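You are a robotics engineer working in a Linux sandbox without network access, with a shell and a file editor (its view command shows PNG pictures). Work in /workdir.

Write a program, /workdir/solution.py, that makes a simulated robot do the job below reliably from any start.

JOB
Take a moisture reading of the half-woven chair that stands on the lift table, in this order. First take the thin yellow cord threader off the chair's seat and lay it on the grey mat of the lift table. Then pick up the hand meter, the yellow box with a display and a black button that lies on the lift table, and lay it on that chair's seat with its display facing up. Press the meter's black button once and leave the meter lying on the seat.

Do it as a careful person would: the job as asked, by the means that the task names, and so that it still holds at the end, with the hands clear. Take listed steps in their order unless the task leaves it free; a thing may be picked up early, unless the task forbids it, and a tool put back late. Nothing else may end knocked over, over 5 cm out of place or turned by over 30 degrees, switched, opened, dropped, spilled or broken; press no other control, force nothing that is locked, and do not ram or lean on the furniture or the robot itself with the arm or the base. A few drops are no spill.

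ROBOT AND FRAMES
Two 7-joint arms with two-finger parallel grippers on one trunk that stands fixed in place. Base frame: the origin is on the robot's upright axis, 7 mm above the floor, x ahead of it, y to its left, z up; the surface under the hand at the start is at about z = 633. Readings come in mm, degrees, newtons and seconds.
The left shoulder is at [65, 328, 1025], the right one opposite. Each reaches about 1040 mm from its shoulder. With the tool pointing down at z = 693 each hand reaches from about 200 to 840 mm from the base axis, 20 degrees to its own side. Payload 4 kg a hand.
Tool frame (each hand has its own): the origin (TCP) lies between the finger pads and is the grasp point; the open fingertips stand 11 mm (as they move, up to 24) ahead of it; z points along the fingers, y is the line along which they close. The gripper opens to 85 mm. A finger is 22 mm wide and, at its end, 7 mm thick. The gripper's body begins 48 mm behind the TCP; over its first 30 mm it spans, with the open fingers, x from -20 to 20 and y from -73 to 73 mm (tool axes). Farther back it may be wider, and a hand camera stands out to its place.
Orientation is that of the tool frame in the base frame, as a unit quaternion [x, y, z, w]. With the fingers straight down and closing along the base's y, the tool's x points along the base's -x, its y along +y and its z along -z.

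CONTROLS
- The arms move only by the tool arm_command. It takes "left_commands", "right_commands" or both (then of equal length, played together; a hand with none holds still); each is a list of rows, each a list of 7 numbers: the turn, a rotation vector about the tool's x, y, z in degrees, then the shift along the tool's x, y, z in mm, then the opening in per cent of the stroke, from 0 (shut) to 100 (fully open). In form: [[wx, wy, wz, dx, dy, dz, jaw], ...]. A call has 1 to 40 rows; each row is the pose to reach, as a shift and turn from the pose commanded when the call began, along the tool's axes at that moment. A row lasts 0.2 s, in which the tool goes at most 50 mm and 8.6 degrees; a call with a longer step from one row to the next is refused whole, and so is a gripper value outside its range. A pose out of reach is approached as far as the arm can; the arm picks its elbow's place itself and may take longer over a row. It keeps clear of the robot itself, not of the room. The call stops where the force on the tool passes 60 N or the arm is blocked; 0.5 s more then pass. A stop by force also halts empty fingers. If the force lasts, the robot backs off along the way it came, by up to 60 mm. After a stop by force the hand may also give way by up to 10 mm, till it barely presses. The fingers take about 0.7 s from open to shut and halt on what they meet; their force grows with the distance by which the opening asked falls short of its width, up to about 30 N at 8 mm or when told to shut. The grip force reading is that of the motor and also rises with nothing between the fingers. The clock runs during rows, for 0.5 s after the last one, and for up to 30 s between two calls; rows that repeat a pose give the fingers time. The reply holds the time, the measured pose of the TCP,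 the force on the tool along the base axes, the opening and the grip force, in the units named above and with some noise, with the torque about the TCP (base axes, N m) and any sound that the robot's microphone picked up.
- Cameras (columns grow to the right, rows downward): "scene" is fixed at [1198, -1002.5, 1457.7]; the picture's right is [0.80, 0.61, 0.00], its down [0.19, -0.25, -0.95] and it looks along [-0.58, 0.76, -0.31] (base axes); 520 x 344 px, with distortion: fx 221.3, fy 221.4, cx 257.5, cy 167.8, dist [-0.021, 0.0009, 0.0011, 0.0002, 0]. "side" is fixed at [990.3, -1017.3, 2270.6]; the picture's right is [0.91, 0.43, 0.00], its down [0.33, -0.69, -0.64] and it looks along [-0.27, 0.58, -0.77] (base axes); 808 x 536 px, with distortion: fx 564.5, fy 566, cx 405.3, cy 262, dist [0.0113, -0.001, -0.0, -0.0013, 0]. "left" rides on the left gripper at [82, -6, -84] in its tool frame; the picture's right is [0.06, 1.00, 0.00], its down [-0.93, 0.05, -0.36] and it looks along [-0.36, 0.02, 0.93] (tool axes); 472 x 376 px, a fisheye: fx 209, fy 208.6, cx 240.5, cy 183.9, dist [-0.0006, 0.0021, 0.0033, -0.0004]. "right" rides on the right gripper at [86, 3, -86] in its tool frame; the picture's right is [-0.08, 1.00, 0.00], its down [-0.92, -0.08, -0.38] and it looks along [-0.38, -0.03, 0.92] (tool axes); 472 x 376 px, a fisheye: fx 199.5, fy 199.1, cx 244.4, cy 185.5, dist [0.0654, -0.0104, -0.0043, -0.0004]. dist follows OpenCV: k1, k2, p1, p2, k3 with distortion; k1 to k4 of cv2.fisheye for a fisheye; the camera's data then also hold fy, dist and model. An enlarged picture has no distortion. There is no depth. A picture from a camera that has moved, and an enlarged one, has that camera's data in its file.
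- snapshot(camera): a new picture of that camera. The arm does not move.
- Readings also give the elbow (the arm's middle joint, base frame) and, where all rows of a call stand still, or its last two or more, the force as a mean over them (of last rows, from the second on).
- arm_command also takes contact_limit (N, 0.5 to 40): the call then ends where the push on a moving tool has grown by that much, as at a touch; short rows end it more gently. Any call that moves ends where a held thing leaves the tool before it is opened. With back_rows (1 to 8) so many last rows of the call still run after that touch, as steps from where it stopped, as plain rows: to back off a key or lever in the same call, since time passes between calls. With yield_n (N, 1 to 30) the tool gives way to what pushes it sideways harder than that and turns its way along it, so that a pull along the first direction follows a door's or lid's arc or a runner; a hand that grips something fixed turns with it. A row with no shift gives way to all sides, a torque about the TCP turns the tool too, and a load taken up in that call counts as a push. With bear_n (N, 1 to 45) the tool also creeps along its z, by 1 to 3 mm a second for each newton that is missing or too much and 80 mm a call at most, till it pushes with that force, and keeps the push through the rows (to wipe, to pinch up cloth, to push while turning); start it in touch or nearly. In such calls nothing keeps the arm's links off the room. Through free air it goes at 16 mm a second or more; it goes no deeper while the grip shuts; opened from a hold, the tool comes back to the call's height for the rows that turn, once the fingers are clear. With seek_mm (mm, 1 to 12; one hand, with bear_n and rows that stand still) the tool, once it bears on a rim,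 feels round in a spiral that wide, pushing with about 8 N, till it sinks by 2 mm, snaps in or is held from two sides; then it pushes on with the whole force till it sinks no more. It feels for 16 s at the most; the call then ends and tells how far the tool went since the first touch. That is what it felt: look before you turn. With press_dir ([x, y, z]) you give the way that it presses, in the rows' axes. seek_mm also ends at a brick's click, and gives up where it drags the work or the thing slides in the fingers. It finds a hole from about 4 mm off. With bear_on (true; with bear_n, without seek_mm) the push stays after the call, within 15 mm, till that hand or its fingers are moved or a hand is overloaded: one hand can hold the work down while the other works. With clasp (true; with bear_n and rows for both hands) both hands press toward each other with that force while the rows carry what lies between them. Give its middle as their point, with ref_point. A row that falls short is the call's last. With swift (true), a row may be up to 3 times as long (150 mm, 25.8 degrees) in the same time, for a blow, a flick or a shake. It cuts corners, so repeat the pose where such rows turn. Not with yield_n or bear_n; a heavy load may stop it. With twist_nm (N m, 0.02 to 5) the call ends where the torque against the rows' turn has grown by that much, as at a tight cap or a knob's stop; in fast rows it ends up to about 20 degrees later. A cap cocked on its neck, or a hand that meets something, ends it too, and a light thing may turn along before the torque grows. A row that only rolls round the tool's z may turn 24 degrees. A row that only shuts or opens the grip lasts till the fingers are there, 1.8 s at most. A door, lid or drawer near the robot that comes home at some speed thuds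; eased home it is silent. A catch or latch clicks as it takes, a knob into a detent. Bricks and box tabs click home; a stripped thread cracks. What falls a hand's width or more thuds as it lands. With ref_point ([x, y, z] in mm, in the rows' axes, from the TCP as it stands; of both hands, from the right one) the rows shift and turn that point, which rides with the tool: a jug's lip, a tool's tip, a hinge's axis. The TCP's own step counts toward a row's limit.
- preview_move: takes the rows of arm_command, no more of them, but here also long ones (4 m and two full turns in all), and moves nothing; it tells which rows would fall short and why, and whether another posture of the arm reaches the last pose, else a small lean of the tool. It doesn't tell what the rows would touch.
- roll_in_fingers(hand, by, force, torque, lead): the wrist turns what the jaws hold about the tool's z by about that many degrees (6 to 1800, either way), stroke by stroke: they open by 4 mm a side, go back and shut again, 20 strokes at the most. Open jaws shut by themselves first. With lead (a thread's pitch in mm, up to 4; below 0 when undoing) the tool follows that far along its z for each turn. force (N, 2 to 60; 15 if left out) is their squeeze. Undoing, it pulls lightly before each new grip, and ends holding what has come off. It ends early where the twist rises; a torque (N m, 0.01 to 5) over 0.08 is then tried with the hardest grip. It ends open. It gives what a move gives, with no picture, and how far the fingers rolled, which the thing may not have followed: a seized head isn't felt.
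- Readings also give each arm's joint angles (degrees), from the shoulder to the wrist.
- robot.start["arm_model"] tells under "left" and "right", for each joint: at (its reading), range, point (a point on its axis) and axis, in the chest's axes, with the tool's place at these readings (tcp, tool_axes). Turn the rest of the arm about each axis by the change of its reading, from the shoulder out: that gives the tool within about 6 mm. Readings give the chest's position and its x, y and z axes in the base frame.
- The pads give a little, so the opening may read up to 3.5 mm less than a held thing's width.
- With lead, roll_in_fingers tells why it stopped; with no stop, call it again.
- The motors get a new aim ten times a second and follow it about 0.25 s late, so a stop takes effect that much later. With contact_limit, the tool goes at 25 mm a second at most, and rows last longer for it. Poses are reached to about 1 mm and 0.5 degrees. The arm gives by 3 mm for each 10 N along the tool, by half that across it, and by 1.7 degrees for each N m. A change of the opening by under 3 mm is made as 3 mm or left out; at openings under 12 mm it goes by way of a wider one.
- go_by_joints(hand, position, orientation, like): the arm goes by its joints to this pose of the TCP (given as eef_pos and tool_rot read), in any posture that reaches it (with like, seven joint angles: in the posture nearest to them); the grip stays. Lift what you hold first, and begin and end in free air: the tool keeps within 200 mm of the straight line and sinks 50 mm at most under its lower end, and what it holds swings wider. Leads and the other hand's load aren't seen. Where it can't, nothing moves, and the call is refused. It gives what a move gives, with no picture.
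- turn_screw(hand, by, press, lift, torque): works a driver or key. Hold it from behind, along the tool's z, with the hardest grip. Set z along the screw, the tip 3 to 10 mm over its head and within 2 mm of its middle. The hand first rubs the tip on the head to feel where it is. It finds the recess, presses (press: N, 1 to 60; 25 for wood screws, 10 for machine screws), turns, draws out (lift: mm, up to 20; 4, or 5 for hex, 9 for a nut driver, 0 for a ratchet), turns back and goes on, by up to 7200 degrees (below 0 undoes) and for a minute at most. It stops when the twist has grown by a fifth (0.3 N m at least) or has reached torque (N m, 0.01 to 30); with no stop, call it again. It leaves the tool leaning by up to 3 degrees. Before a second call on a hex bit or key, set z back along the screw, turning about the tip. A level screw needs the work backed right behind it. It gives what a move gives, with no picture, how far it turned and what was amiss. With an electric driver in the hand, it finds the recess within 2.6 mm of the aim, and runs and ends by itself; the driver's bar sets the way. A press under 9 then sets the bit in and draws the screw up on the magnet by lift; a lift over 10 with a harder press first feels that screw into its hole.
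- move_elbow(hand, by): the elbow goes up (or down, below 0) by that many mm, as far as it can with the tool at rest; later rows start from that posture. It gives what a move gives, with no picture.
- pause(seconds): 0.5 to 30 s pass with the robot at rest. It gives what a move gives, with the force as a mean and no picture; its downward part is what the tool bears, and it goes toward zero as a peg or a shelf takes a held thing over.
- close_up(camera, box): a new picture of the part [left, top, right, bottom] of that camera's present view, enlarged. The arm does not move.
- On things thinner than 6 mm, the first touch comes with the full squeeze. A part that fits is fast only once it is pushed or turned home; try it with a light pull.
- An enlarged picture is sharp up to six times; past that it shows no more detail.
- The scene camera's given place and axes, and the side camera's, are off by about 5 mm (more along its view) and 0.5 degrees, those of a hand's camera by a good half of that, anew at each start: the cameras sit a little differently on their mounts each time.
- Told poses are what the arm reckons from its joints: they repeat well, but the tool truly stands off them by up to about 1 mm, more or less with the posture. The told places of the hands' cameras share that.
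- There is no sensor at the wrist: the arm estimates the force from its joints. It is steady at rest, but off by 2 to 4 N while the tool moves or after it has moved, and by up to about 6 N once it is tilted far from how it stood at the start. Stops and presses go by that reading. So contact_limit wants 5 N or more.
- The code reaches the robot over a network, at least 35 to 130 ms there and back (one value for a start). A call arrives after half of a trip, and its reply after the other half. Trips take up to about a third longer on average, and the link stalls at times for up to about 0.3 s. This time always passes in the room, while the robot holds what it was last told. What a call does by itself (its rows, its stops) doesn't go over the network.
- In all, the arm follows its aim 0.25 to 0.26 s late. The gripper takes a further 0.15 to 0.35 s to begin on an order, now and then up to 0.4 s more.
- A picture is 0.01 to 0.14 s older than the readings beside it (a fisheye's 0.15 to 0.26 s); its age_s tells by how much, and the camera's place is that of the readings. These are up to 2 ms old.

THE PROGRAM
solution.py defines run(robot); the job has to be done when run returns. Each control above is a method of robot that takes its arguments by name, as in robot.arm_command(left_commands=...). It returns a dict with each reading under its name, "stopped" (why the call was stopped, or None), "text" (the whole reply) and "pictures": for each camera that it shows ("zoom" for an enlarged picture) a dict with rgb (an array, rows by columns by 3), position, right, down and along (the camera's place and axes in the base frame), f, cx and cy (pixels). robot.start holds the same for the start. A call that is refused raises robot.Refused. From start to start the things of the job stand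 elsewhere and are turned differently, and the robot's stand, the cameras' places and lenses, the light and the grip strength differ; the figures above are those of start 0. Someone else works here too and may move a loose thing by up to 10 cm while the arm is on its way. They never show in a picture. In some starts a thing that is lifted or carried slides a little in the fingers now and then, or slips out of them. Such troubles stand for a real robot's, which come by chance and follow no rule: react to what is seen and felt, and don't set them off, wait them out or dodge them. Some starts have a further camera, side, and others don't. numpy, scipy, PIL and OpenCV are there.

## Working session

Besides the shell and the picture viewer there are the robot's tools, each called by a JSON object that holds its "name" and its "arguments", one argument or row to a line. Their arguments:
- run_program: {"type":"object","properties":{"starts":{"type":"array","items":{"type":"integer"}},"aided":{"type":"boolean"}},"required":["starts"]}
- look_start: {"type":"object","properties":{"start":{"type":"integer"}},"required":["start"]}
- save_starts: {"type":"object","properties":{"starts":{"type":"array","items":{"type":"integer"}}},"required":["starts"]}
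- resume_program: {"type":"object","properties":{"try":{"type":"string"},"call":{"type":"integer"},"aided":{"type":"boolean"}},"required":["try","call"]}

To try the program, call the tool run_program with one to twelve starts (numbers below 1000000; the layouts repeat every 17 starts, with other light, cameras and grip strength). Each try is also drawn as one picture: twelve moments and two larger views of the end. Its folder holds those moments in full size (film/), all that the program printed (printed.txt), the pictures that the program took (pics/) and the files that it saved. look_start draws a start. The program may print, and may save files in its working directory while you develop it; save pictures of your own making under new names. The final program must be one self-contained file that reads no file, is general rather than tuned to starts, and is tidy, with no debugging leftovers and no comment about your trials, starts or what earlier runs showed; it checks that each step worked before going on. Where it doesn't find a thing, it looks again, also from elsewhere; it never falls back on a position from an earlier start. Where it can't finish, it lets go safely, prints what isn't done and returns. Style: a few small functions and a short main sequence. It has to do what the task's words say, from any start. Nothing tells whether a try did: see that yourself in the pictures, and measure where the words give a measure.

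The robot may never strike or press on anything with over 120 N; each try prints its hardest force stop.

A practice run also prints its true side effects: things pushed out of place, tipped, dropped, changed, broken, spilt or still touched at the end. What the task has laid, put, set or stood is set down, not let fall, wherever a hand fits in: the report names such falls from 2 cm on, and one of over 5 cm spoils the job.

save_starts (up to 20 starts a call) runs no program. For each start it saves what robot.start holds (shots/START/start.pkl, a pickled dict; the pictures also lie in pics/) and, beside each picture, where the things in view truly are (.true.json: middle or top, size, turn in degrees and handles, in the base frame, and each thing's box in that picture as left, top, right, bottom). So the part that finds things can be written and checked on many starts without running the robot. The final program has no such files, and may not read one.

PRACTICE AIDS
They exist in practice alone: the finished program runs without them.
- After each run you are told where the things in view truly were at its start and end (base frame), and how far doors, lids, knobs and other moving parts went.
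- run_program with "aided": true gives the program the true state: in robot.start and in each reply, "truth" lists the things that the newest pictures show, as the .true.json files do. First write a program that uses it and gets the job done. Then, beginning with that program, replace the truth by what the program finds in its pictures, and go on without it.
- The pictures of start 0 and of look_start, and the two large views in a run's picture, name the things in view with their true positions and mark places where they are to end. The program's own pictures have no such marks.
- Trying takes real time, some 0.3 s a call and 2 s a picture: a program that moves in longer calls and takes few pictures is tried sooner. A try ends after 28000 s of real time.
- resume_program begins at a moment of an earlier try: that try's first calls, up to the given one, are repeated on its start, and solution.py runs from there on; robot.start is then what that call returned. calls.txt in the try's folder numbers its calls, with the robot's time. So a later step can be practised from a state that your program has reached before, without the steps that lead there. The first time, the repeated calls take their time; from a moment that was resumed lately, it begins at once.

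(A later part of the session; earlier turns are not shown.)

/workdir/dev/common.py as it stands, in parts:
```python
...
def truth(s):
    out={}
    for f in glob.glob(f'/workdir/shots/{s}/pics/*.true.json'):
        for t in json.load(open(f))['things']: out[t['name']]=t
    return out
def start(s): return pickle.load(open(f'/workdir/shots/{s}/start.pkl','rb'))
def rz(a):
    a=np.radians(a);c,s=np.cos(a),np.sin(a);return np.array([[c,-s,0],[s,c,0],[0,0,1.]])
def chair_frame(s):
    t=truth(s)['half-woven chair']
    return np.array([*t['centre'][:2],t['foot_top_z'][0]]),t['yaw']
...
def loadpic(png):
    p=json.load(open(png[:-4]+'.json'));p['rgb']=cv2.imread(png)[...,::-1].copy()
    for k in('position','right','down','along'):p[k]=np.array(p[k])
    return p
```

{"name": "save_starts", "arguments": {
  "starts": [17,18,19,20,21,22,23,24,25,26,27,28,29,30,31,32,33,37,48,54]
}}

```text
shots/17: start.pkl, pics/000_scene.true.json, pics/000_right.true.json, pics/000_left.true.json, pics/000_side.true.json
shots/18: start.pkl, pics/000_scene.true.json, pics/000_right.true.json, pics/000_left.true.json, pics/000_side.true.json
shots/19: start.pkl, pics/000_scene.true.json, pics/000_right.true.json, pics/000_left.true.json, pics/000_side.true.json
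shots/20: start.pkl, pics/000_scene.true.json, pics/000_right.true.json, pics/000_left.true.json, pics/000_side.true.json
shots/21: start.pkl, pics/000_scene.true.json, pics/000_right.true.json, pics/000_left.true.json, pics/000_side.true.json
shots/22: start.pkl, pics/000_scene.true.json, pics/000_right.true.json, pics/000_left.true.json, pics/000_side.true.json
shots/23: start.pkl, pics/000_scene.true.json, pics/000_right.true.json, pics/000_left.true.json, pics/000_side.true.json
shots/24: start.pkl, pics/000_scene.true.json, pics/000_right.true.json, pics/000_left.true.json, pics/000_side.true.json
shots/25: start.pkl, pics/000_scene.true.json, pics/000_right.true.json, pics/000_left.true.json, pics/000_side.true.json
shots/26: start.pkl, pics/000_scene.true.json, pics/000_right.true.json, pics/000_left.true.json, pics/000_side.true.json
shots/27: start.pkl, pics/000_scene.true.json, pics/000_right.true.json, pics/000_left.true.json, pics/000_side.true.json
shots/28: start.pkl, pics/000_scene.true.json, pics/000_right.true.json, pics/000_left.true.json, pics/000_side.true.json
shots/29: start.pkl, pics/000_scene.true.json, pics/000_right.true.json, pics/000_left.true.json, pics/000_side.true.json
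shots/30: start.pkl, pics/000_scene.true.json, pics/000_right.true.json, pics/000_left.true.json, pics/000_side.true.json
shots/31: start.pkl, pics/000_scene.true.json, pics/000_right.true.json, pics/000_left.true.json, pics/000_side.true.json
shots/32: start.pkl, pics/000_scene.true.json, pics/000_right.true.json, pics/000_left.true.json, pics/000_side.true.json
shots/33: start.pkl, pics/000_scene.true.json, pics/000_right.true.json, pics/000_left.true.json, pics/000_side.true.json
shots/37: start.pkl, pics/000_scene.true.json, pics/000_right.true.json, pics/000_left.true.json, pics/000_side.true.json
shots/48: start.pkl, pics/000_scene.true.json, pics/000_right.true.json, pics/000_left.true.json, pics/000_side.true.json
shots/54: start.pkl, pics/000_scene.true.json, pics/000_right.true.json, pics/000_left.true.json, pics/000_side.true.json
```

```bash
cd /workdir/dev && python3 -c "
from common import *
np.set_printoptions(suppress=True,precision=0)
for s in list(range(17,34))+[37,48,54]:
    o,yaw=chair_frame(s);R=rz(yaw);t=truth(s);d=start(s)
    L=lambda p:(np.array(p)-o)@R
    w=lambda a:(a-yaw+180)%360-180
    print(s,s%17,'robot',L([0,0,0]),w(0),'thr',L(t['cord threader']['centre']),t['cord threader']['size'],'meter',L(t['moisture meter']['centre']),w(t['moisture meter']['yaw']),[(c,p['rgb'].shape[1],p['f'],L(p['position'])) for c,p in d['pictures'].items() if c in('scene','side')])
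"
```

```text
17 0 robot [ 345. -636. -633.] 130.0 thr [-67. 123. 449.] [97.0, 21.0, 16.0] meter [363. 136.  13.] -74.0 [('scene', 520, 224.1, array([1183.,  -69.,  760.])), ('side', 808, 510.4, array([-289.,  707., 1249.]))]
18 1 robot [ 347. -690. -644.] 139.0 thr [-67. 123. 448.] [102.0, 22.0, 14.0] meter [349.  95.  13.] -118.0 [('scene', 520, 282.8, array([969., 949., 787.])), ('side', 808, 450.2, array([-812., -232., 1389.]))]
19 2 robot [ 276. -687. -632.] 134.0 thr [-66. 124. 448.] [109.0, 23.0, 14.0] meter [327. 107.  13.] 170.0 [('scene', 520, 239.9, array([428., 853., 772.])), ('side', 808, 457.4, array([ 582.,  189., 1469.]))]
20 3 robot [ 858.  447. -649.] 173.0 thr [-67. 123. 448.] [109.0, 23.0, 14.0] meter [361. 107.  13.] -177.0 [('scene', 520, 307.8, array([-1039.,   857.,   891.])), ('side', 808, 610.2, array([  50., -577., 1516.]))]
21 4 robot [ 369. -604. -644.] 133.0 thr [-66. 123. 448.] [102.0, 22.0, 15.0] meter [326. 110.  13.] 0.0 [('scene', 520, 231.5, array([1111.,   96.,  736.])), ('side', 808, 413.6, array([ 324.,  653., 1256.]))]
22 5 robot [ 344. -661. -634.] 139.0 thr [-67. 122. 448.] [96.0, 21.0, 15.0] meter [376. 111.  13.] 161.0 [('scene', 520, 229.2, array([ 53., 958., 701.])), ('side', 808, 592.4, array([ 278.,  766., 1689.]))]
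23 6 robot [ 326. -639. -635.] 138.0 thr [-66. 124. 449.] [103.0, 22.0, 14.0] meter [361.  64.  13.] -97.0 [('scene', 520, 235.8, array([-1004.,  -642.,   843.])), ('side', 808, 355.2, array([ 960.,  162., 1100.]))]
24 7 robot [ 303. -616. -632.] 137.0 thr [-67. 123. 448.] [110.0, 23.0, 15.0] meter [348. 106.  13.] -171.0 [('scene', 520, 224.2, array([1149.,    1.,  758.])), ('side', 808, 556.3, array([1219., -330., 1450.]))]
25 8 robot [ 355. -583. -635.] 131.0 thr [-66. 124. 449.] [106.0, 23.0, 15.0] meter [320. 131.  13.] -3.0 [('scene', 520, 447.6, array([2784.,  -84., 1661.])), ('side', 808, 670.1, array([-376.,  824., 1583.]))]
26 9 robot [ 293. -642. -642.] 131.0 thr [-66. 123. 448.] [105.0, 22.0, 14.0] meter [359. 112.  13.] 168.0 [('scene', 520, 277.8, array([ -560., -1176.,   749.])), ('side', 808, 440.1, array([-632.,  582., 1126.]))]
27 10 robot [ 286. -634. -643.] 138.0 thr [-67. 122. 448.] [101.0, 22.0, 15.0] meter [381. 128.  13.] 12.0 [('scene', 520, 257.1, array([-68., 954., 811.])), ('side', 808, 582.8, array([ 339.,  765., 1694.]))]
28 11 robot [ 369. -666. -633.] 137.0 thr [-67. 121. 450.] [100.0, 21.0, 16.0] meter [348. 124.  13.] -110.0 [('scene', 520, 214.0, array([452., 872., 749.])), ('side', 808, 410.4, array([ 343.,  632., 1300.]))]
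29 12 robot [ 303. -600. -639.] 127.0 thr [-66. 122. 449.] [95.0, 20.0, 15.0] meter [349. 147.  13.] 77.0 [('scene', 520, 235.4, array([141., 994., 720.])), ('side', 808, 392.0, array([-873., -350., 1231.]))]
30 13 robot [ 294. -659. -641.] 126.0 thr [-67. 122. 449.] [96.0, 21.0, 15.0] meter [359. 131.  13.] -115.0 [('scene', 520, 293.0, array([ 588., 1204.,  895.])), ('side', 808, 443.0, array([-652.,  567., 1158.]))]
31 14 robot [ 847.  393. -648.] 178.0 thr [-66. 123. 449.] [96.0, 20.0, 16.0] meter [335. 110.  13.] -33.0 [('scene', 520, 248.3, array([ 885., -754.,  708.])), ('side', 808, 567.1, array([ 193., -704., 1385.]))]
32 15 robot [ 277. -688. -632.] 136.0 thr [-66. 123. 448.] [105.0, 22.0, 14.0] meter [366.  62.  13.] -94.0 [('scene', 520, 258.7, array([-1028.,  -628.,   857.])), ('side', 808, 454.3, array([ 931., -678., 1105.]))]
33 16 robot [ 298. -651. -634.] 132.0 thr [-66. 123. 449.] [101.0, 22.0, 15.0] meter [373. 124.  13.] -178.0 [('scene', 520, 306.6, array([ 945., -793.,  964.])), ('side', 808, 468.2, array([ 857.,  847., 1287.]))]
37 3 robot [ 858.  447. -649.] 173.0 thr [-67. 123. 448.] [109.0, 23.0, 14.0] meter [361. 107.  13.] -177.0 [('scene', 520, 326.7, array([  -72., -1239.,  1154.])), ('side', 808, 535.5, array([ 228., -740., 1336.]))]
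48 14 robot [ 847.  393. -648.] 178.0 thr [-66. 123. 449.] [96.0, 20.0, 16.0] meter [335. 110.  13.] -33.0 [('scene', 520, 352.5, array([  989., -1069.,   912.])), ('side', 808, 647.1, array([  372., -1127.,  1366.]))]
54 3 robot [ 858.  447. -649.] 173.0 thr [-67. 123. 448.] [109.0, 23.0, 14.0] meter [361. 107.  13.] -177.0 [('scene', 520, 249.7, array([ 705., -849.,  808.])), ('side', 808, 462.9, array([ -20., -747., 1324.]))]
```

```bash
cd /workdir && cat > dev/motion0.py <<'EOF'
import numpy as np
from scipy.spatial.transform import Rotation as Rot, Slerp
def rz(a): return Rot.from_euler('z',a,degrees=True).as_matrix()
def unit(v): v=np.asarray(v,float); return v/np.linalg.norm(v)
class Hand:
    def __init__(s,robot,name):
        s.r=robot;s.n=name;s.last=robot.start;s.jaw=100;s.sync()
    def sync(s):
        s.p=np.array(s.last[s.n+'_eef_pos']);s.R=Rot.from_quat(s.last[s.n+'_tool_rot']).as_matrix()
    def move(s,p,R=None,jaw=None,step=40,**kw):
        R=s.R if R is None else R
        if jaw is not None: s.jaw=jaw
        d=s.R.T@(p-s.p);w=Rot.from_matrix(s.R.T@R).as_rotvec(degrees=True)
        n=int(max(1,np.ceil(np.linalg.norm(d)/step),np.ceil(np.linalg.norm(w)/7)))
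        rows=[[*(w*k/n),*(d*k/n),s.jaw] for k in range(1,n+1)]
        s.last=s.r.arm_command(**{s.n+'_commands':[[float(x) for x in r] for r in rows]},**kw)
        s.sync()
        print('move',np.round(p),'err',np.round(s.p-p,1),s.last['stopped'],s.last[s.n+'_joint angles'],s.last['clock'],list(s.last['pictures']))
        return s.last
def tool(z,x):
    z=unit(z);x=unit(np.asarray(x,float)-z*np.dot(x,z));return np.column_stack([x,np.cross(z,x),z])
EOF
cp dev/motion0.py solution.py; cat >> solution.py <<'EOF'
def project(pic,P):
    P=np.asarray(P,float)-np.array(pic['position'])
    x,y,z=P@np.array(pic['right']),P@np.array(pic['down']),P@np.array(pic['along'])
    d=pic.get('dist');m=pic.get('model')
    if m=='fisheye':
        r=np.hypot(x,y)+1e-9;th=np.arctan2(r,z);t2=th*th
        k=th*(1+t2*(d[0]+t2*(d[1]+t2*(d[2]+t2*d[3]))))/r
        u,v=x*k,y*k
    else: u,v=x/z,y/z
    return np.stack([pic['cx']+pic['f']*u,pic['cy']+pic.get('fy',pic['f'])*v],-1)
def run(robot):
    T={t['name']:t for t in robot.start['truth']}
    c=T['half-woven chair'];o=np.array([*c['centre'][:2],c['foot_top_z'][0]]);C=rz(c['yaw'])
    W=lambda p:o+C@np.array(p,float)
    h=Hand(robot,'right')
    def zoom(cam,pic,P,r):
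        u,v=project(pic,P)
        try:
            z=robot.close_up(camera=cam,box=[int(u-r),int(v-r*.8),int(u+r),int(v+r*.8)])
            print('zoom',z['text'],{k:(v if k!='rgb' else v.shape) for k,v in z['pictures']['zoom'].items()})
        except robot.Refused as e: print('refused',e)
    r=h.move(h.p+[0,0,150]); print(r['text'])
    for p,z,x in [([150,-150,680],[-.2,.3,-1],[1,-1,0]),([0,-100,680],[0,.4,-1],[0,-1,0]),([-40,-30,560],[0,.6,-1],[1,0,0]),([-60,50,520],[0,.6,-1],[1,0,0]),([120,-50,650],[0,.2,-1],[1,0,0]),([330,-50,650],[0,0,-1],[1,-1,0]),([370,60,350],[0,0,-1],[1,-1,0]),([370,100,150],[0,0,-1],[1,-1,0])]:
        h.move(W(p),C@tool(z,x))
        r=robot.snapshot(camera='right');pic=r['pictures']['right'];print(r['text'][:200],r.get('clock'))
        if p[0]<300:
            zoom('right',pic,W([-66,123,449]),60)
            zoom('right',pic,W([0,-20,440]),150)
        else: 
            zoom('right',pic,T['moisture meter']['centre'],70)
            zoom('right',pic,W([330,0,0]),150)
    zoom('side',robot.start['pictures']['side'],h.p+[0,0,100],70)
EOF
```

```text
(no output)
```

{"name": "run_program", "arguments": {
  "starts": [0],
  "aided": true
}}

```text
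start 0: the program ran to its end; ended at 18 s after 34 calls; force stops 0; side effects: none; picture: runs/003_start0/film.png
truly, at the start (base frame, mm): cord threader middle [846.0, -173.0, 1082.0], turned -119.0 degrees; lift table mat top [636.0, -94.0, 633.0], turned -133.0 degrees; moisture meter middle [580.0, -511.0, 646.0], turned 156.0 degrees; half-woven chair middle [709.0, -145.0, 1028.0], turned -130.0 degrees; moisture meter read button middle [587.0, -495.0, 664.0], slid to -0.0 (shut 0.0, open 4.0); dark tie cord middle [419.0, -334.0, 787.0]
truly, at the end (base frame, mm): cord threader middle [846.0, -173.0, 1082.0], turned -119.0 degrees; lift table mat top [636.0, -94.0, 633.0], turned -133.0 degrees; moisture meter middle [580.0, -511.0, 646.0], turned 156.0 degrees; half-woven chair middle [709.0, -145.0, 1028.0], turned -130.0 degrees; moisture meter read button middle [587.0, -495.0, 664.0], slid to -0.0 (shut 0.0, open 4.0); awl middle [479.0, -381.0, 647.0], turned 22.0 degrees; dark tie cord middle [419.0, -334.0, 787.0]; air stapler middle [710.0, -557.0, 646.0], turned -133.0 degrees; air stapler trigger middle [742.0, -529.0, 643.0], slid to -0.0 (shut 0.0, open 6.0); packing wedge middle [552.0, -266.0, 642.0], turned 112.0 degrees; pliers middle [431.0, -297.0, 639.0], turned -111.0 degrees; blue pliers handle middle [362.0, -297.0, 639.0], turned to 62.0 degrees (shut 0.0, open 110.0); lift table platform middle [743.0, -186.0, 607.0], slid to -0.0 (shut -200.0, open 120.0)
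truly, parts that move: moisture meter read button slides from 0 (shut) to 4 (open) mm: -0 at the start, -0 to -0 on the way, -0 at the end; air stapler trigger slides from 0 (shut) to 6 (open) mm: -0 at the start, -0 to -0 on the way, -0 at the end; blue pliers handle turns from 0 (shut) to 110 (open) degrees: 62 at the start, 62 to 62 on the way, 62 at the end; lift table platform slides from -200 (shut) to 120 (open) mm: -0 at the start, -0 to -0 on the way, -0 at the end
1, 1353.5]), 'right': array([-0.0515,  0.9958, -0.076 ]), 'down': array([0.7441, 0.089 , 0.6621]), 'along': array([ 0.6661, -0.0224, -0.7456]), 'f': 706.5, 'cx': 245.8, 'cy': 18.1, 'age_s': 0.181, 'rgb': (472, 472, 3)}
zoom 1.09 times; it has an f, cx and cy of its own {'position': array([ 416.1, -169.1, 1353.5]), 'right': array([-0.0512,  0.9958, -0.076 ]), 'down': array([0.7442, 0.0888, 0.6621]), 'along': array([ 0.6661, -0.0227, -0.7456]), 'f': 217.0, 'cx': 184.7, 'cy': 210.5, 'age_s': 0.168, 'rgb': (472, 472, 3)}
move [ 459. -366. 1283.] err [16.9 54.   3.9] None [157.1, -18.8, 135.2, 42.9, 18.0, 117.1, 175.3] 12.4 []
taken None
zoom 2.83 times; it has an f, cx and cy of its own {'position': array([ 382.6, -316. , 1364.4]), 'right': array([-0.0144,  0.9997, -0.0174]), 'down': array([0.8802, 0.021 , 0.4741]), 'along': array([ 0.4743, -0.0085, -0.8803]), 'f': 564.5, 'cx': 408.9, 'cy': 393.6, 'age_s': 0.158, 'rgb': (472, 472, 3)}
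refused -2 is not a number from 0 to 376
move [ 517. -467.  983.] err [-1.6  0.2 -0.4] None [120.7, -47.6, 99.7, 86.4, 46.7, 85.6, 163.6] 15.2 []
taken None
zoom 3.13 times; it has an f, cx and cy of its own {'position': array([ 431.2, -472. , 1069.2]), 'right': array([-0.0015,  1.    ,  0.0023]), 'down': array([9.253e-01, 5.000e-04, 3.792e-01]), 'along': array([ 0.3792,  0.0028, -0.9253]), 'f': 624.9, 'cx': 302.1, 'cy': 273.3, 'age_s': 0.168, 'rgb': (472, 472, 3)}
zoom 0.79 times; it has an f, cx and cy of its own {'position': array([ 431.2, -471.9, 1069.3]), 'right': array([-0.0016,  1.    ,  0.0019]), 'down': array([9.252e-01, 7.000e-04, 3.794e-01]), 'along': array([ 0.3794,  0.0024, -0.9252]), 'f': 157.5, 'cx': 134.1, 'cy': 337.6, 'age_s': 0.165, 'rgb': (472, 472, 3)}
move [ 548. -493.  783.] err [ 0.1 -0.1 -0.3] None [125.1, -65.3, 113.3, 93.0, 64.5, 67.7, 157.2] 17.6 []
taken None
zoom 3.12 times; it has an f, cx and cy of its own {'position': array([ 462.8, -497.8,  868.7]), 'right': array([-0.0028,  1.    ,  0.0014]), 'down': array([0.9225, 0.0021, 0.386 ]), 'along': array([ 0.386 ,  0.0023, -0.9225]), 'f': 622.9, 'cx': 277.1, 'cy': 174.3, 'age_s': 0.182, 'rgb': (472, 472, 3)}
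refused 475 is not a number from 0 to 472
zoom 4.83 times; it has an f, cx and cy of its own {'position': array([  990.3, -1017.3,  2270.6]), 'right': array([0.9051, 0.4251, 0.    ]), 'down': array([ 0.3263, -0.6948, -0.6409]), 'along': array([-0.2724,  0.5801, -0.7676]), 'f': 2726.3, 'cx': 728.0, 'cy': -423.3, 'age_s': 0.092, 'rgb': (539, 808, 3)}
```

```bash
cd /workdir && ls runs/003_start0 runs/003_start0/pics; cut -c1-220 runs/003_start0/printed.txt; cat runs/003_start0/calls.txt | head -20
```

```text
runs/003_start0:
calls.txt
film
film.png
pics
printed.txt
solution.py

runs/003_start0/pics:
000_left.json
000_left.png
000_right.json
000_right.png
000_scene.json
000_scene.png
000_side.json
000_side.png
003_right.json
003_right.png
004_zoom.json
004_zoom.png
005_zoom.json
005_zoom.png
008_right.json
008_right.png
009_zoom.json
009_zoom.png
010_zoom.json
010_zoom.png
012_right.json
012_right.png
013_zoom.json
013_zoom.png
014_zoom.json
014_zoom.png
016_right.json
016_right.png
017_zoom.json
017_zoom.png
018_zoom.json
018_zoom.png
020_right.json
020_right.png
021_zoom.json
021_zoom.png
023_zoom.json
023_zoom.png
025_right.json
025_right.png
026_zoom.json
026_zoom.png
029_right.json
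029_right.png
030_zoom.json
030_zoom.png
031_zoom.json
031_zoom.png
033_right.json
033_right.png
034_zoom.json
034_zoom.png
035_zoom.json
035_zoom.png
move [ 374. -335. 1279.] err [-0.5  0.1  0.1] None [119.1, -7.5, 110.4, 59.6, 7.9, 117.4, 175.1] 2.7 []
clock: 2.7
left_eef_pos: [374.0, 335.4, 1129.1]
left_tool_rot: [-0.001, 1.0, 0.0, 0.001]
left_force: [-0.9, -0.7, -0.4]
left_torque: [0.21, -0.13, -0.05]
left_finger_gap: 85.3
left_finger_force: 0.1
left_joint angles: [109.1, -33.2, 66.6, 92.8, 30.8, 100.1, 139.5]
left_elbow: [142.1, 540.0, 1379.9]
right_eef_pos: [373.1, -335.3, 1279.3]
right_tool_rot: [-0.001, 1.0, 0.001, 0.001]
right_force: [-2.5, 0.5, 0.8]
right_torque: [-0.1, -0.37, -0.08]
right_finger_gap: 85.3
right_finger_force: 0.0
right_joint angles: [119.1, -7.5, 110.4, 59.6, 7.9, 117.4, 175.1]
right_elbow: [95.9, -366.1, 1443.2]
right joints allow a turn about the tool's z of: [350.0, 0.0]
chest position: [-0.2, 0.0, 1024.8]
chest axes: [[1.0, 0.0, 0.0001], [0.0, 1.0, 0.0], [-0.0001, 0.0, 1.0]]
move [ 498. -163. 1313.] err [ 0.9  0.1 -1.4] None [176.0, -22.5, 115.8, 40.7, 41.2, 112.8, 150.6] 4.5 []
taken None
zoom 3.54 times; it has an f, cx and cy of its own {'position': array([ 389.9, -166. , 1365.4]), 'right': array([-0.0046,  0.9992, -0.041 ]), 'down': array([0.7436, 0.0309, 0.6679]), 'along': array([ 0.6686, -0.0274, -0.
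zoom 1.08 times; it has an f, cx and cy of its own {'position': array([ 389.7, -166.1, 1365.4]), 'right': array([-0.0052,  0.9992, -0.0405]), 'down': array([0.7431, 0.031 , 0.6684]), 'along': array([ 0.6691, -0.0266, -0.
move [ 632.  -81. 1313.] err [-125.2  -78.3   -2.3] None [175.3, -28.3, 97.5, 39.8, 56.9, 117.4, 142.5] 6.2 []
taken None
zoom 3.56 times; it has an f, cx and cy of its own {'position': array([ 397.8, -156.4, 1362.8]), 'right': array([ 0.0496,  0.9983, -0.0321]), 'down': array([ 0.7352, -0.0147,  0.6777]), 'along': array([ 0.6761, -0.0571, 
zoom 1.09 times; it has an f, cx and cy of its own {'position': array([ 397.7, -156.4, 1362.8]), 'right': array([ 0.0495,  0.9983, -0.0321]), 'down': array([ 0.7351, -0.0146,  0.6777]), 'along': array([ 0.6761, -0.0571, 
move [ 712.  -95. 1193.] err [-201.1  -63.8  114.2] None [175.1, -28.6, 97.5, 40.5, 57.1, 116.9, 143.2] 7.4 []
taken None
zoom 3.56 times; it has an f, cx and cy of its own {'position': array([ 400.9, -157.1, 1359.5]), 'right': array([ 0.0342,  0.9985, -0.0422]), 'down': array([0.7339, 0.0036, 0.6793]), 'along': array([ 0.6784, -0.0542, -0.
zoom 1.09 times; it has an f, cx and cy of its own {'position': array([ 400.9, -157.1, 1359.5]), 'right': array([ 0.0342,  0.9985, -0.0421]), 'down': array([0.7339, 0.0036, 0.6793]), 'along': array([ 0.6784, -0.0542, -0.
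move [ 786. -131. 1153.] err [-266.9  -28.   148.5] None [175.5, -30.4, 94.3, 40.7, 61.0, 117.6, 144.2] 8.7 []
taken None
zoom 3.56 times; it has an f, cx and cy of its own {'position': array([ 409.3, -159.4, 1353.8]), 'right': array([ 0.0091,  0.9982, -0.0589]), 'down': array([0.7337, 0.0334, 0.6787]), 'along': array([ 0.6793, -0.0494, -0.
zoom 1.10 times; it has an f, cx and cy of its own {'position': array([ 409.4, -159.5, 1353.7]), 'right': array([ 0.0095,  0.9983, -0.0588]), 'down': array([0.7337, 0.0331, 0.6788]), 'along': array([ 0.6794, -0.0496, -0.
move [ 594. -205. 1283.] err [-69.6  41.   16.2] None [175.6, -31.4, 94.2, 39.1, 61.6, 118.3, 149.0] 9.9 []
taken None
zoom 3.54 times; it has an f, cx and cy of its own {'position': array([ 416. , -169.1, 1353.5]), 'right': array([-0.0515,  0.9958, -0.076 ]), 'down': array([0.7441, 0.089 , 0.6621]), 'along': array([ 0.6661, -0.0224, -0.
zoom 1.09 times; it has an f, cx and cy of its own {'position': array([ 416.1, -169.1, 1353.5]), 'right': array([-0.0512,  0.9958, -0.076 ]), 'down': array([0.7442, 0.0888, 0.6621]), 'along': array([ 0.6661, -0.0227, -0.
move [ 459. -366. 1283.] err [16.9 54.   3.9] None [157.1, -18.8, 135.2, 42.9, 18.0, 117.1, 175.3] 12.4 []
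taken None
zoom 2.83 times; it has an f, cx and cy of its own {'position': array([ 382.6, -316. , 1364.4]), 'right': array([-0.0144,  0.9997, -0.0174]), 'down': array([0.8802, 0.021 , 0.4741]), 'along': array([ 0.4743, -0.0085, -0.
refused -2 is not a number from 0 to 376
move [ 517. -467.  983.] err [-1.6  0.2 -0.4] None [120.7, -47.6, 99.7, 86.4, 46.7, 85.6, 163.6] 15.2 []
taken None
zoom 3.13 times; it has an f, cx and cy of its own {'position': array([ 431.2, -472. , 1069.2]), 'right': array([-0.0015,  1.    ,  0.0023]), 'down': array([9.253e-01, 5.000e-04, 3.792e-01]), 'along': array([ 0.3792,  0.
zoom 0.79 times; it has an f, cx and cy of its own {'position': array([ 431.2, -471.9, 1069.3]), 'right': array([-0.0016,  1.    ,  0.0019]), 'down': array([9.252e-01, 7.000e-04, 3.794e-01]), 'along': array([ 0.3794,  0.
move [ 548. -493.  783.] err [ 0.1 -0.1 -0.3] None [125.1, -65.3, 113.3, 93.0, 64.5, 67.7, 157.2] 17.6 []
taken None
zoom 3.12 times; it has an f, cx and cy of its own {'position': array([ 462.8, -497.8,  868.7]), 'right': array([-0.0028,  1.    ,  0.0014]), 'down': array([0.9225, 0.0021, 0.386 ]), 'along': array([ 0.386 ,  0.0023, -0.
refused 475 is not a number from 0 to 472
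zoom 4.83 times; it has an f, cx and cy of its own {'position': array([  990.3, -1017.3,  2270.6]), 'right': array([0.9051, 0.4251, 0.    ]), 'down': array([ 0.3263, -0.6948, -0.6409]), 'along': array([-0.2724,  0.5801, 
1 2.7 s arm_command
2 4.5 s arm_command
3 4.6 s snapshot
4 4.8 s close_up
5 5.0 s close_up
6 6.2 s arm_command
7 6.3 s snapshot
8 6.5 s close_up
9 6.6 s close_up
10 7.4 s arm_command
11 7.5 s snapshot
12 7.7 s close_up
13 7.8 s close_up
14 8.7 s arm_command
15 8.8 s snapshot
16 8.9 s close_up
17 9.1 s close_up
18 9.9 s arm_command
19 10.0 s snapshot
20 10.1 s close_up
```

View /workdir/runs/003_start0/film.png

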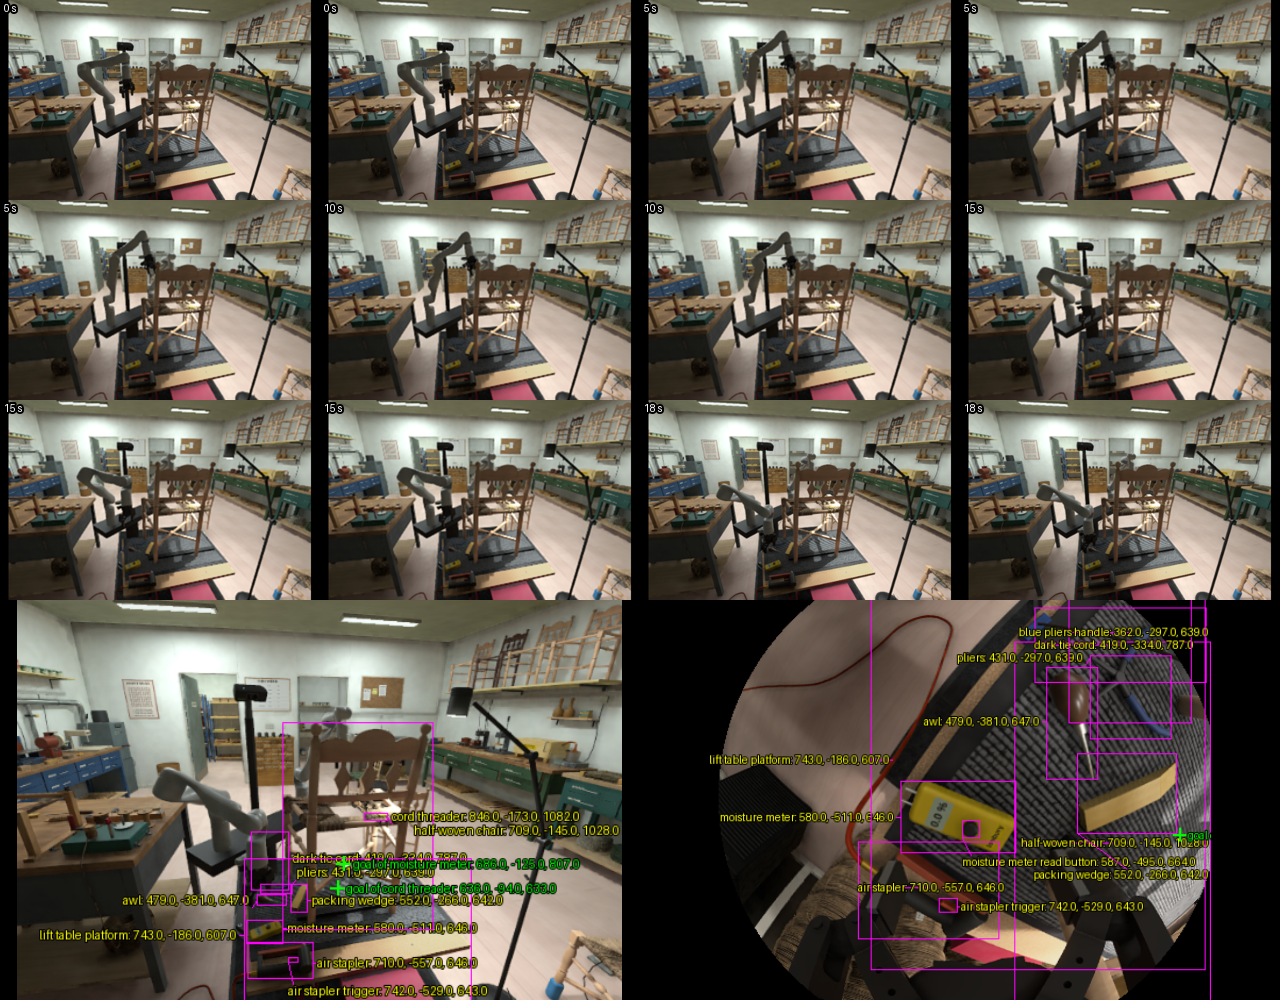

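```bash
cd /workdir && cat > dev/mont.py <<'EOF'
import sys,cv2,numpy as np,os
def mont(files,out,cols=3,w=None):
    ims=[cv2.imread(f) if isinstance(f,str) else f for f in files]
    if w: ims=[cv2.resize(i,(w,int(i.shape[0]*w/i.shape[1])),interpolation=cv2.INTER_AREA if w<i.shape[1] else cv2.INTER_CUBIC) for i in ims]
    H=max(i.shape[0] for i in ims);W=max(i.shape[1] for i in ims)
    rows=(len(ims)+cols-1)//cols
    M=np.zeros((rows*H,cols*W,3),np.uint8)
    for k,i in enumerate(ims):
        y,x=k//cols*H,k%cols*W
        M[y:y+i.shape[0],x:x+i.shape[1]]=i
        if isinstance(files[k],str): cv2.putText(M,os.path.basename(files[k])[:-4],(x+3,y+14),0,.45,(0,255,0),1)
    cv2.imwrite(out,M)
if __name__=='__main__':
    mont(sys.argv[4:],sys.argv[1],int(sys.argv[2]),int(sys.argv[3]))
EOF
cd runs/003_start0/pics; python3 /workdir/dev/mont.py /workdir/tmp/m.png 3 0 003_right.png 004_zoom.png 005_zoom.png 029_right.png 031_zoom.png 034_zoom.png
```

```text
(no output)
```

View /workdir/tmp/m.png

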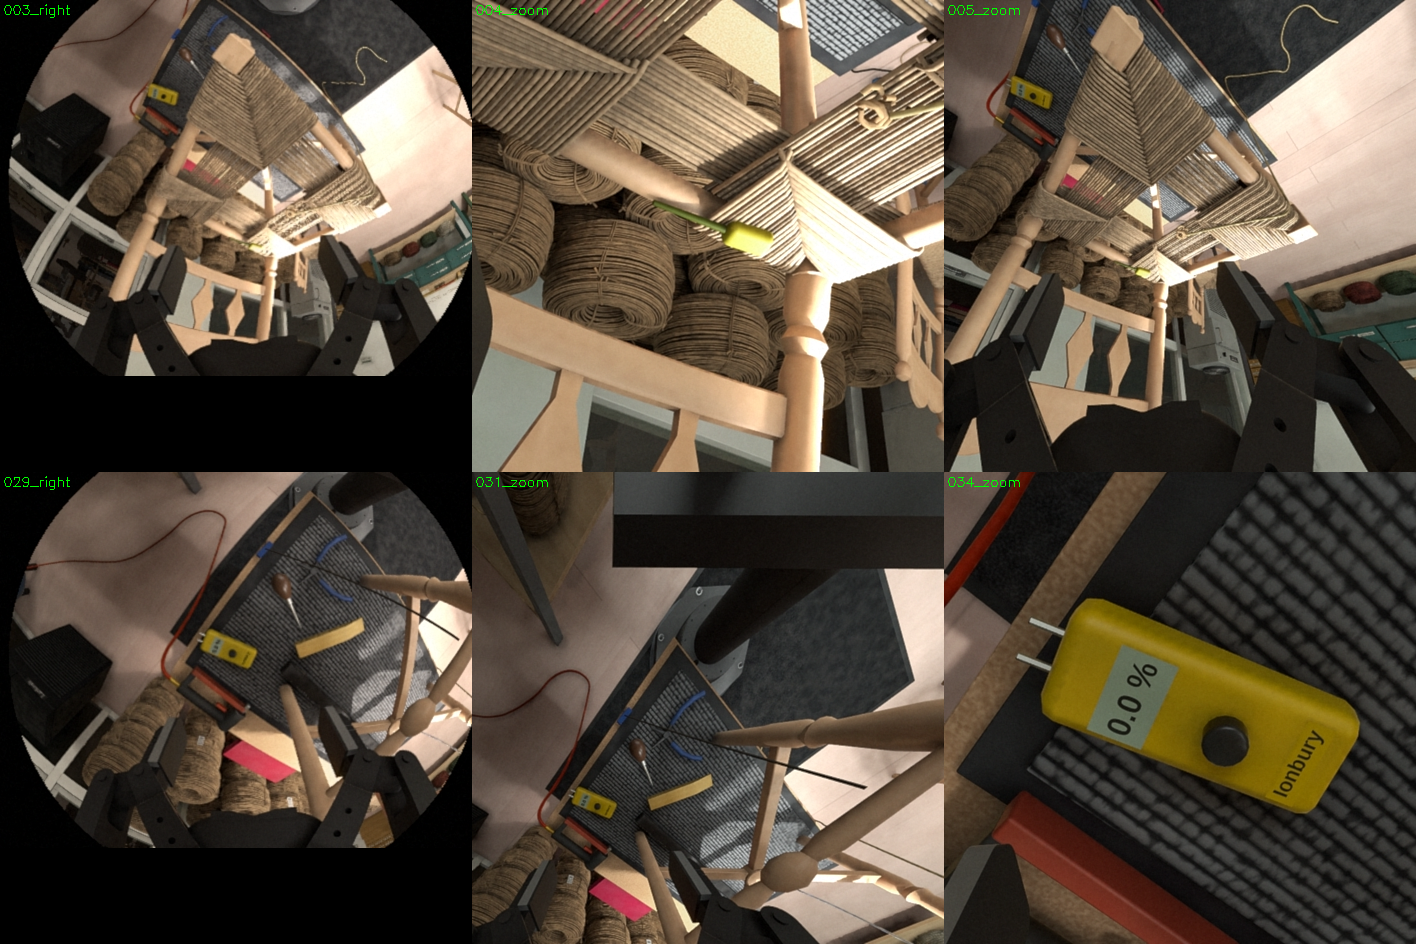

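View /workdir/runs/003_start0/pics/035_zoom.png

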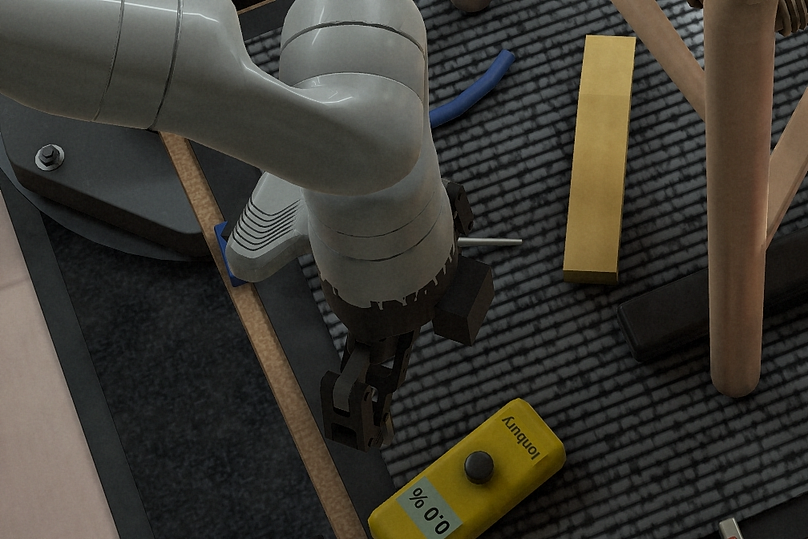

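```bash
cd /workdir/dev && cat >> common.py <<'EOF'
REF={'mat':(8.3,-89.0),'c0':(437.2,-78.0),'c1':(235.2,-120.6),'chair':(0,0)}
def chair_frame(s):
    t=truth(s%17);c=t['half-woven chair']
    P=np.array([t['lift table mat']['top'][:2],t['dark tie cord']['corners'][0][:2],t['dark tie cord']['corners'][1][:2],c['centre'][:2]])
    Q=np.array(list(REF.values()))
    p,q=P-P.mean(0),Q-Q.mean(0)
    yaw=np.degrees(np.arctan2((q[:,0]*p[:,1]-q[:,1]*p[:,0]).sum(),(p*q).sum()))
    o=P.mean(0)-rz(yaw)[:2,:2]@Q.mean(0)
    z=np.mean([c['foot_top_z'][0],c['foot_top_z'][1]-790.3,c['centre'][2]-395.2])
    return np.array([*o,z]),yaw
def local(pic,s):
    o,yaw=chair_frame(s);R=rz(yaw);p=dict(pic)
    p['position']=(np.array(pic['position'])-o)@R
    for k in('right','down','along'):p[k]=np.array(pic[k])@R
    return p
def sample(pic,P):
    uv=project(pic,P).astype(np.float32)
    return cv2.remap(pic['rgb'],uv[...,0],uv[...,1],cv2.INTER_LINEAR)
def plane_view(pic,axis,val,ar,br,res=1.,grid=50):
    a=np.arange(ar[0],ar[1],res);b=np.arange(br[1],br[0],-res);A,B=np.meshgrid(a,b);V=np.full_like(A,val)
    P=np.stack({'z':(A,B,V),'y':(A,V,B),'x':(V,A,B)}[axis],-1)
    im=np.ascontiguousarray(sample(pic,P)[...,::-1])
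    if grid:
        for x in range(int(np.ceil(ar[0]/grid))*grid,ar[1],grid):
            cv2.putText(im,str(x),(int((x-ar[0])/res)-10,10),0,.33,(0,255,0),1)
            for y in range(int(np.ceil(br[0]/grid))*grid,br[1],grid):
                cv2.circle(im,(int((x-ar[0])/res),int((br[1]-y)/res)),1,(255,255,0),-1)
                cv2.putText(im,str(y),(0,int((br[1]-y)/res)+4),0,.33,(0,255,0),1)
    return im
EOF
python3 -c "
from common import *;from mont import mont
ims=[]
for s in range(17):
    d=start(s);p=local(d['pictures']['left' if s in(3,14) else 'right'],s)
    im=plane_view(p,'z',5,(90,490),(-290,290),1.4)
    R=rz(-2.5);c=np.array([[380,130,0],[380,-130,0],[-380,-130,0],[-380,130,0]])@R.T+[8.3,-89,0]
    cv2.polylines(im,[np.c_[(c[:,0]-90)/1.4,(290-c[:,1])/1.4].astype(np.int32)],True,(0,0,255),1)
    ims.append(cv2.convertScaleAbs(im,alpha=1.3))
mont(ims[:12],'../tmp/m.png',6)
"
```

```text
(no output)
```

View /workdir/tmp/m.png

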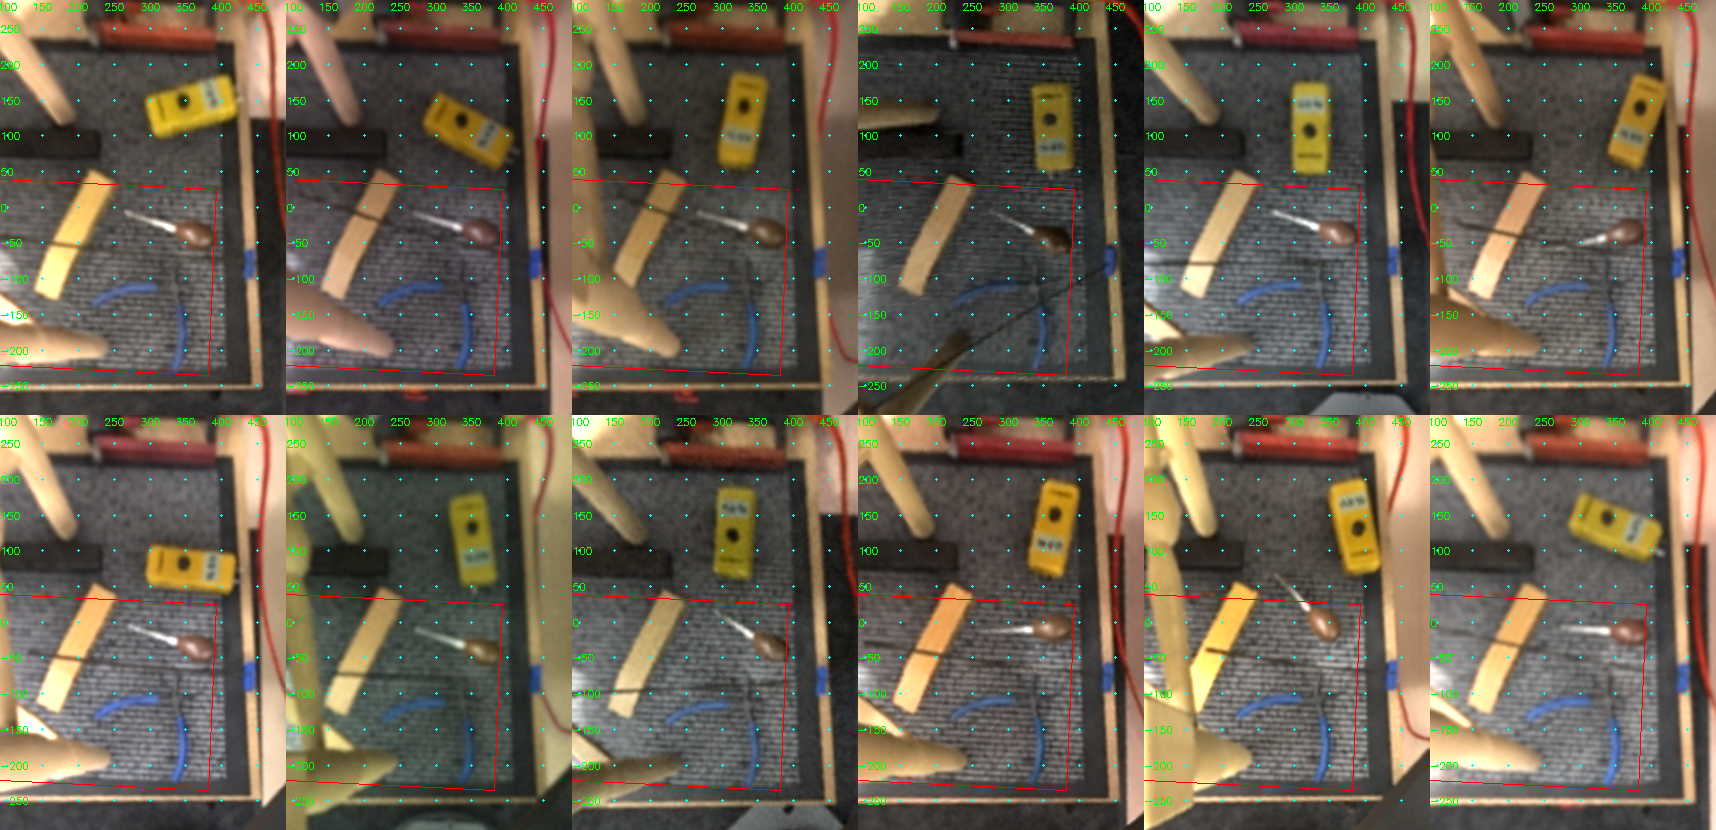

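```bash
cd /workdir/dev && python3 -c "
from common import *;from mont import mont
ims=[]
for f in ['005_zoom','023_zoom']:
    p=local(loadpic(f'../runs/003_start0/pics/{f}.png'),0);print(p['position'])
    ims.append(plane_view(p,'z',435,(-300,300),(-270,270),1))
for s in (20,37):
    p=local(start(s)['pictures']['side'],s);print(p['position'])
    ims.append(plane_view(p,'z',435,(-300,300),(-270,270),1))
mont(ims,'../tmp/m.png',2)
ims=[]
for s,c,ax,v in ((22,'scene','y',160),(27,'scene','y',200),(37,'scene','y',-195),(24,'scene','x',200)):
    p=local(start(s)['pictures'][c],s);print(p['position'])
    ims.append(plane_view(p,ax,v,(-300,300),(-30,830),1.3))
mont(ims,'../tmp/m2.png',4)
"
```

```text
[ 222.16612544 -230.84164928  732.56666667]
[ 207.45016829 -208.71924875  720.66666667]
[  47.72974874 -577.15340716 1516.46666667]
[ 225.49540851 -741.14261475 1336.16666667]
[ 53.70895597 958.31731838 701.46666667]
[-66.18486905 954.44876738 811.36666667]
[  -77.43664204 -1238.45623085  1154.16666667]
[1149.24408908   -4.11132982  757.96666667]
```

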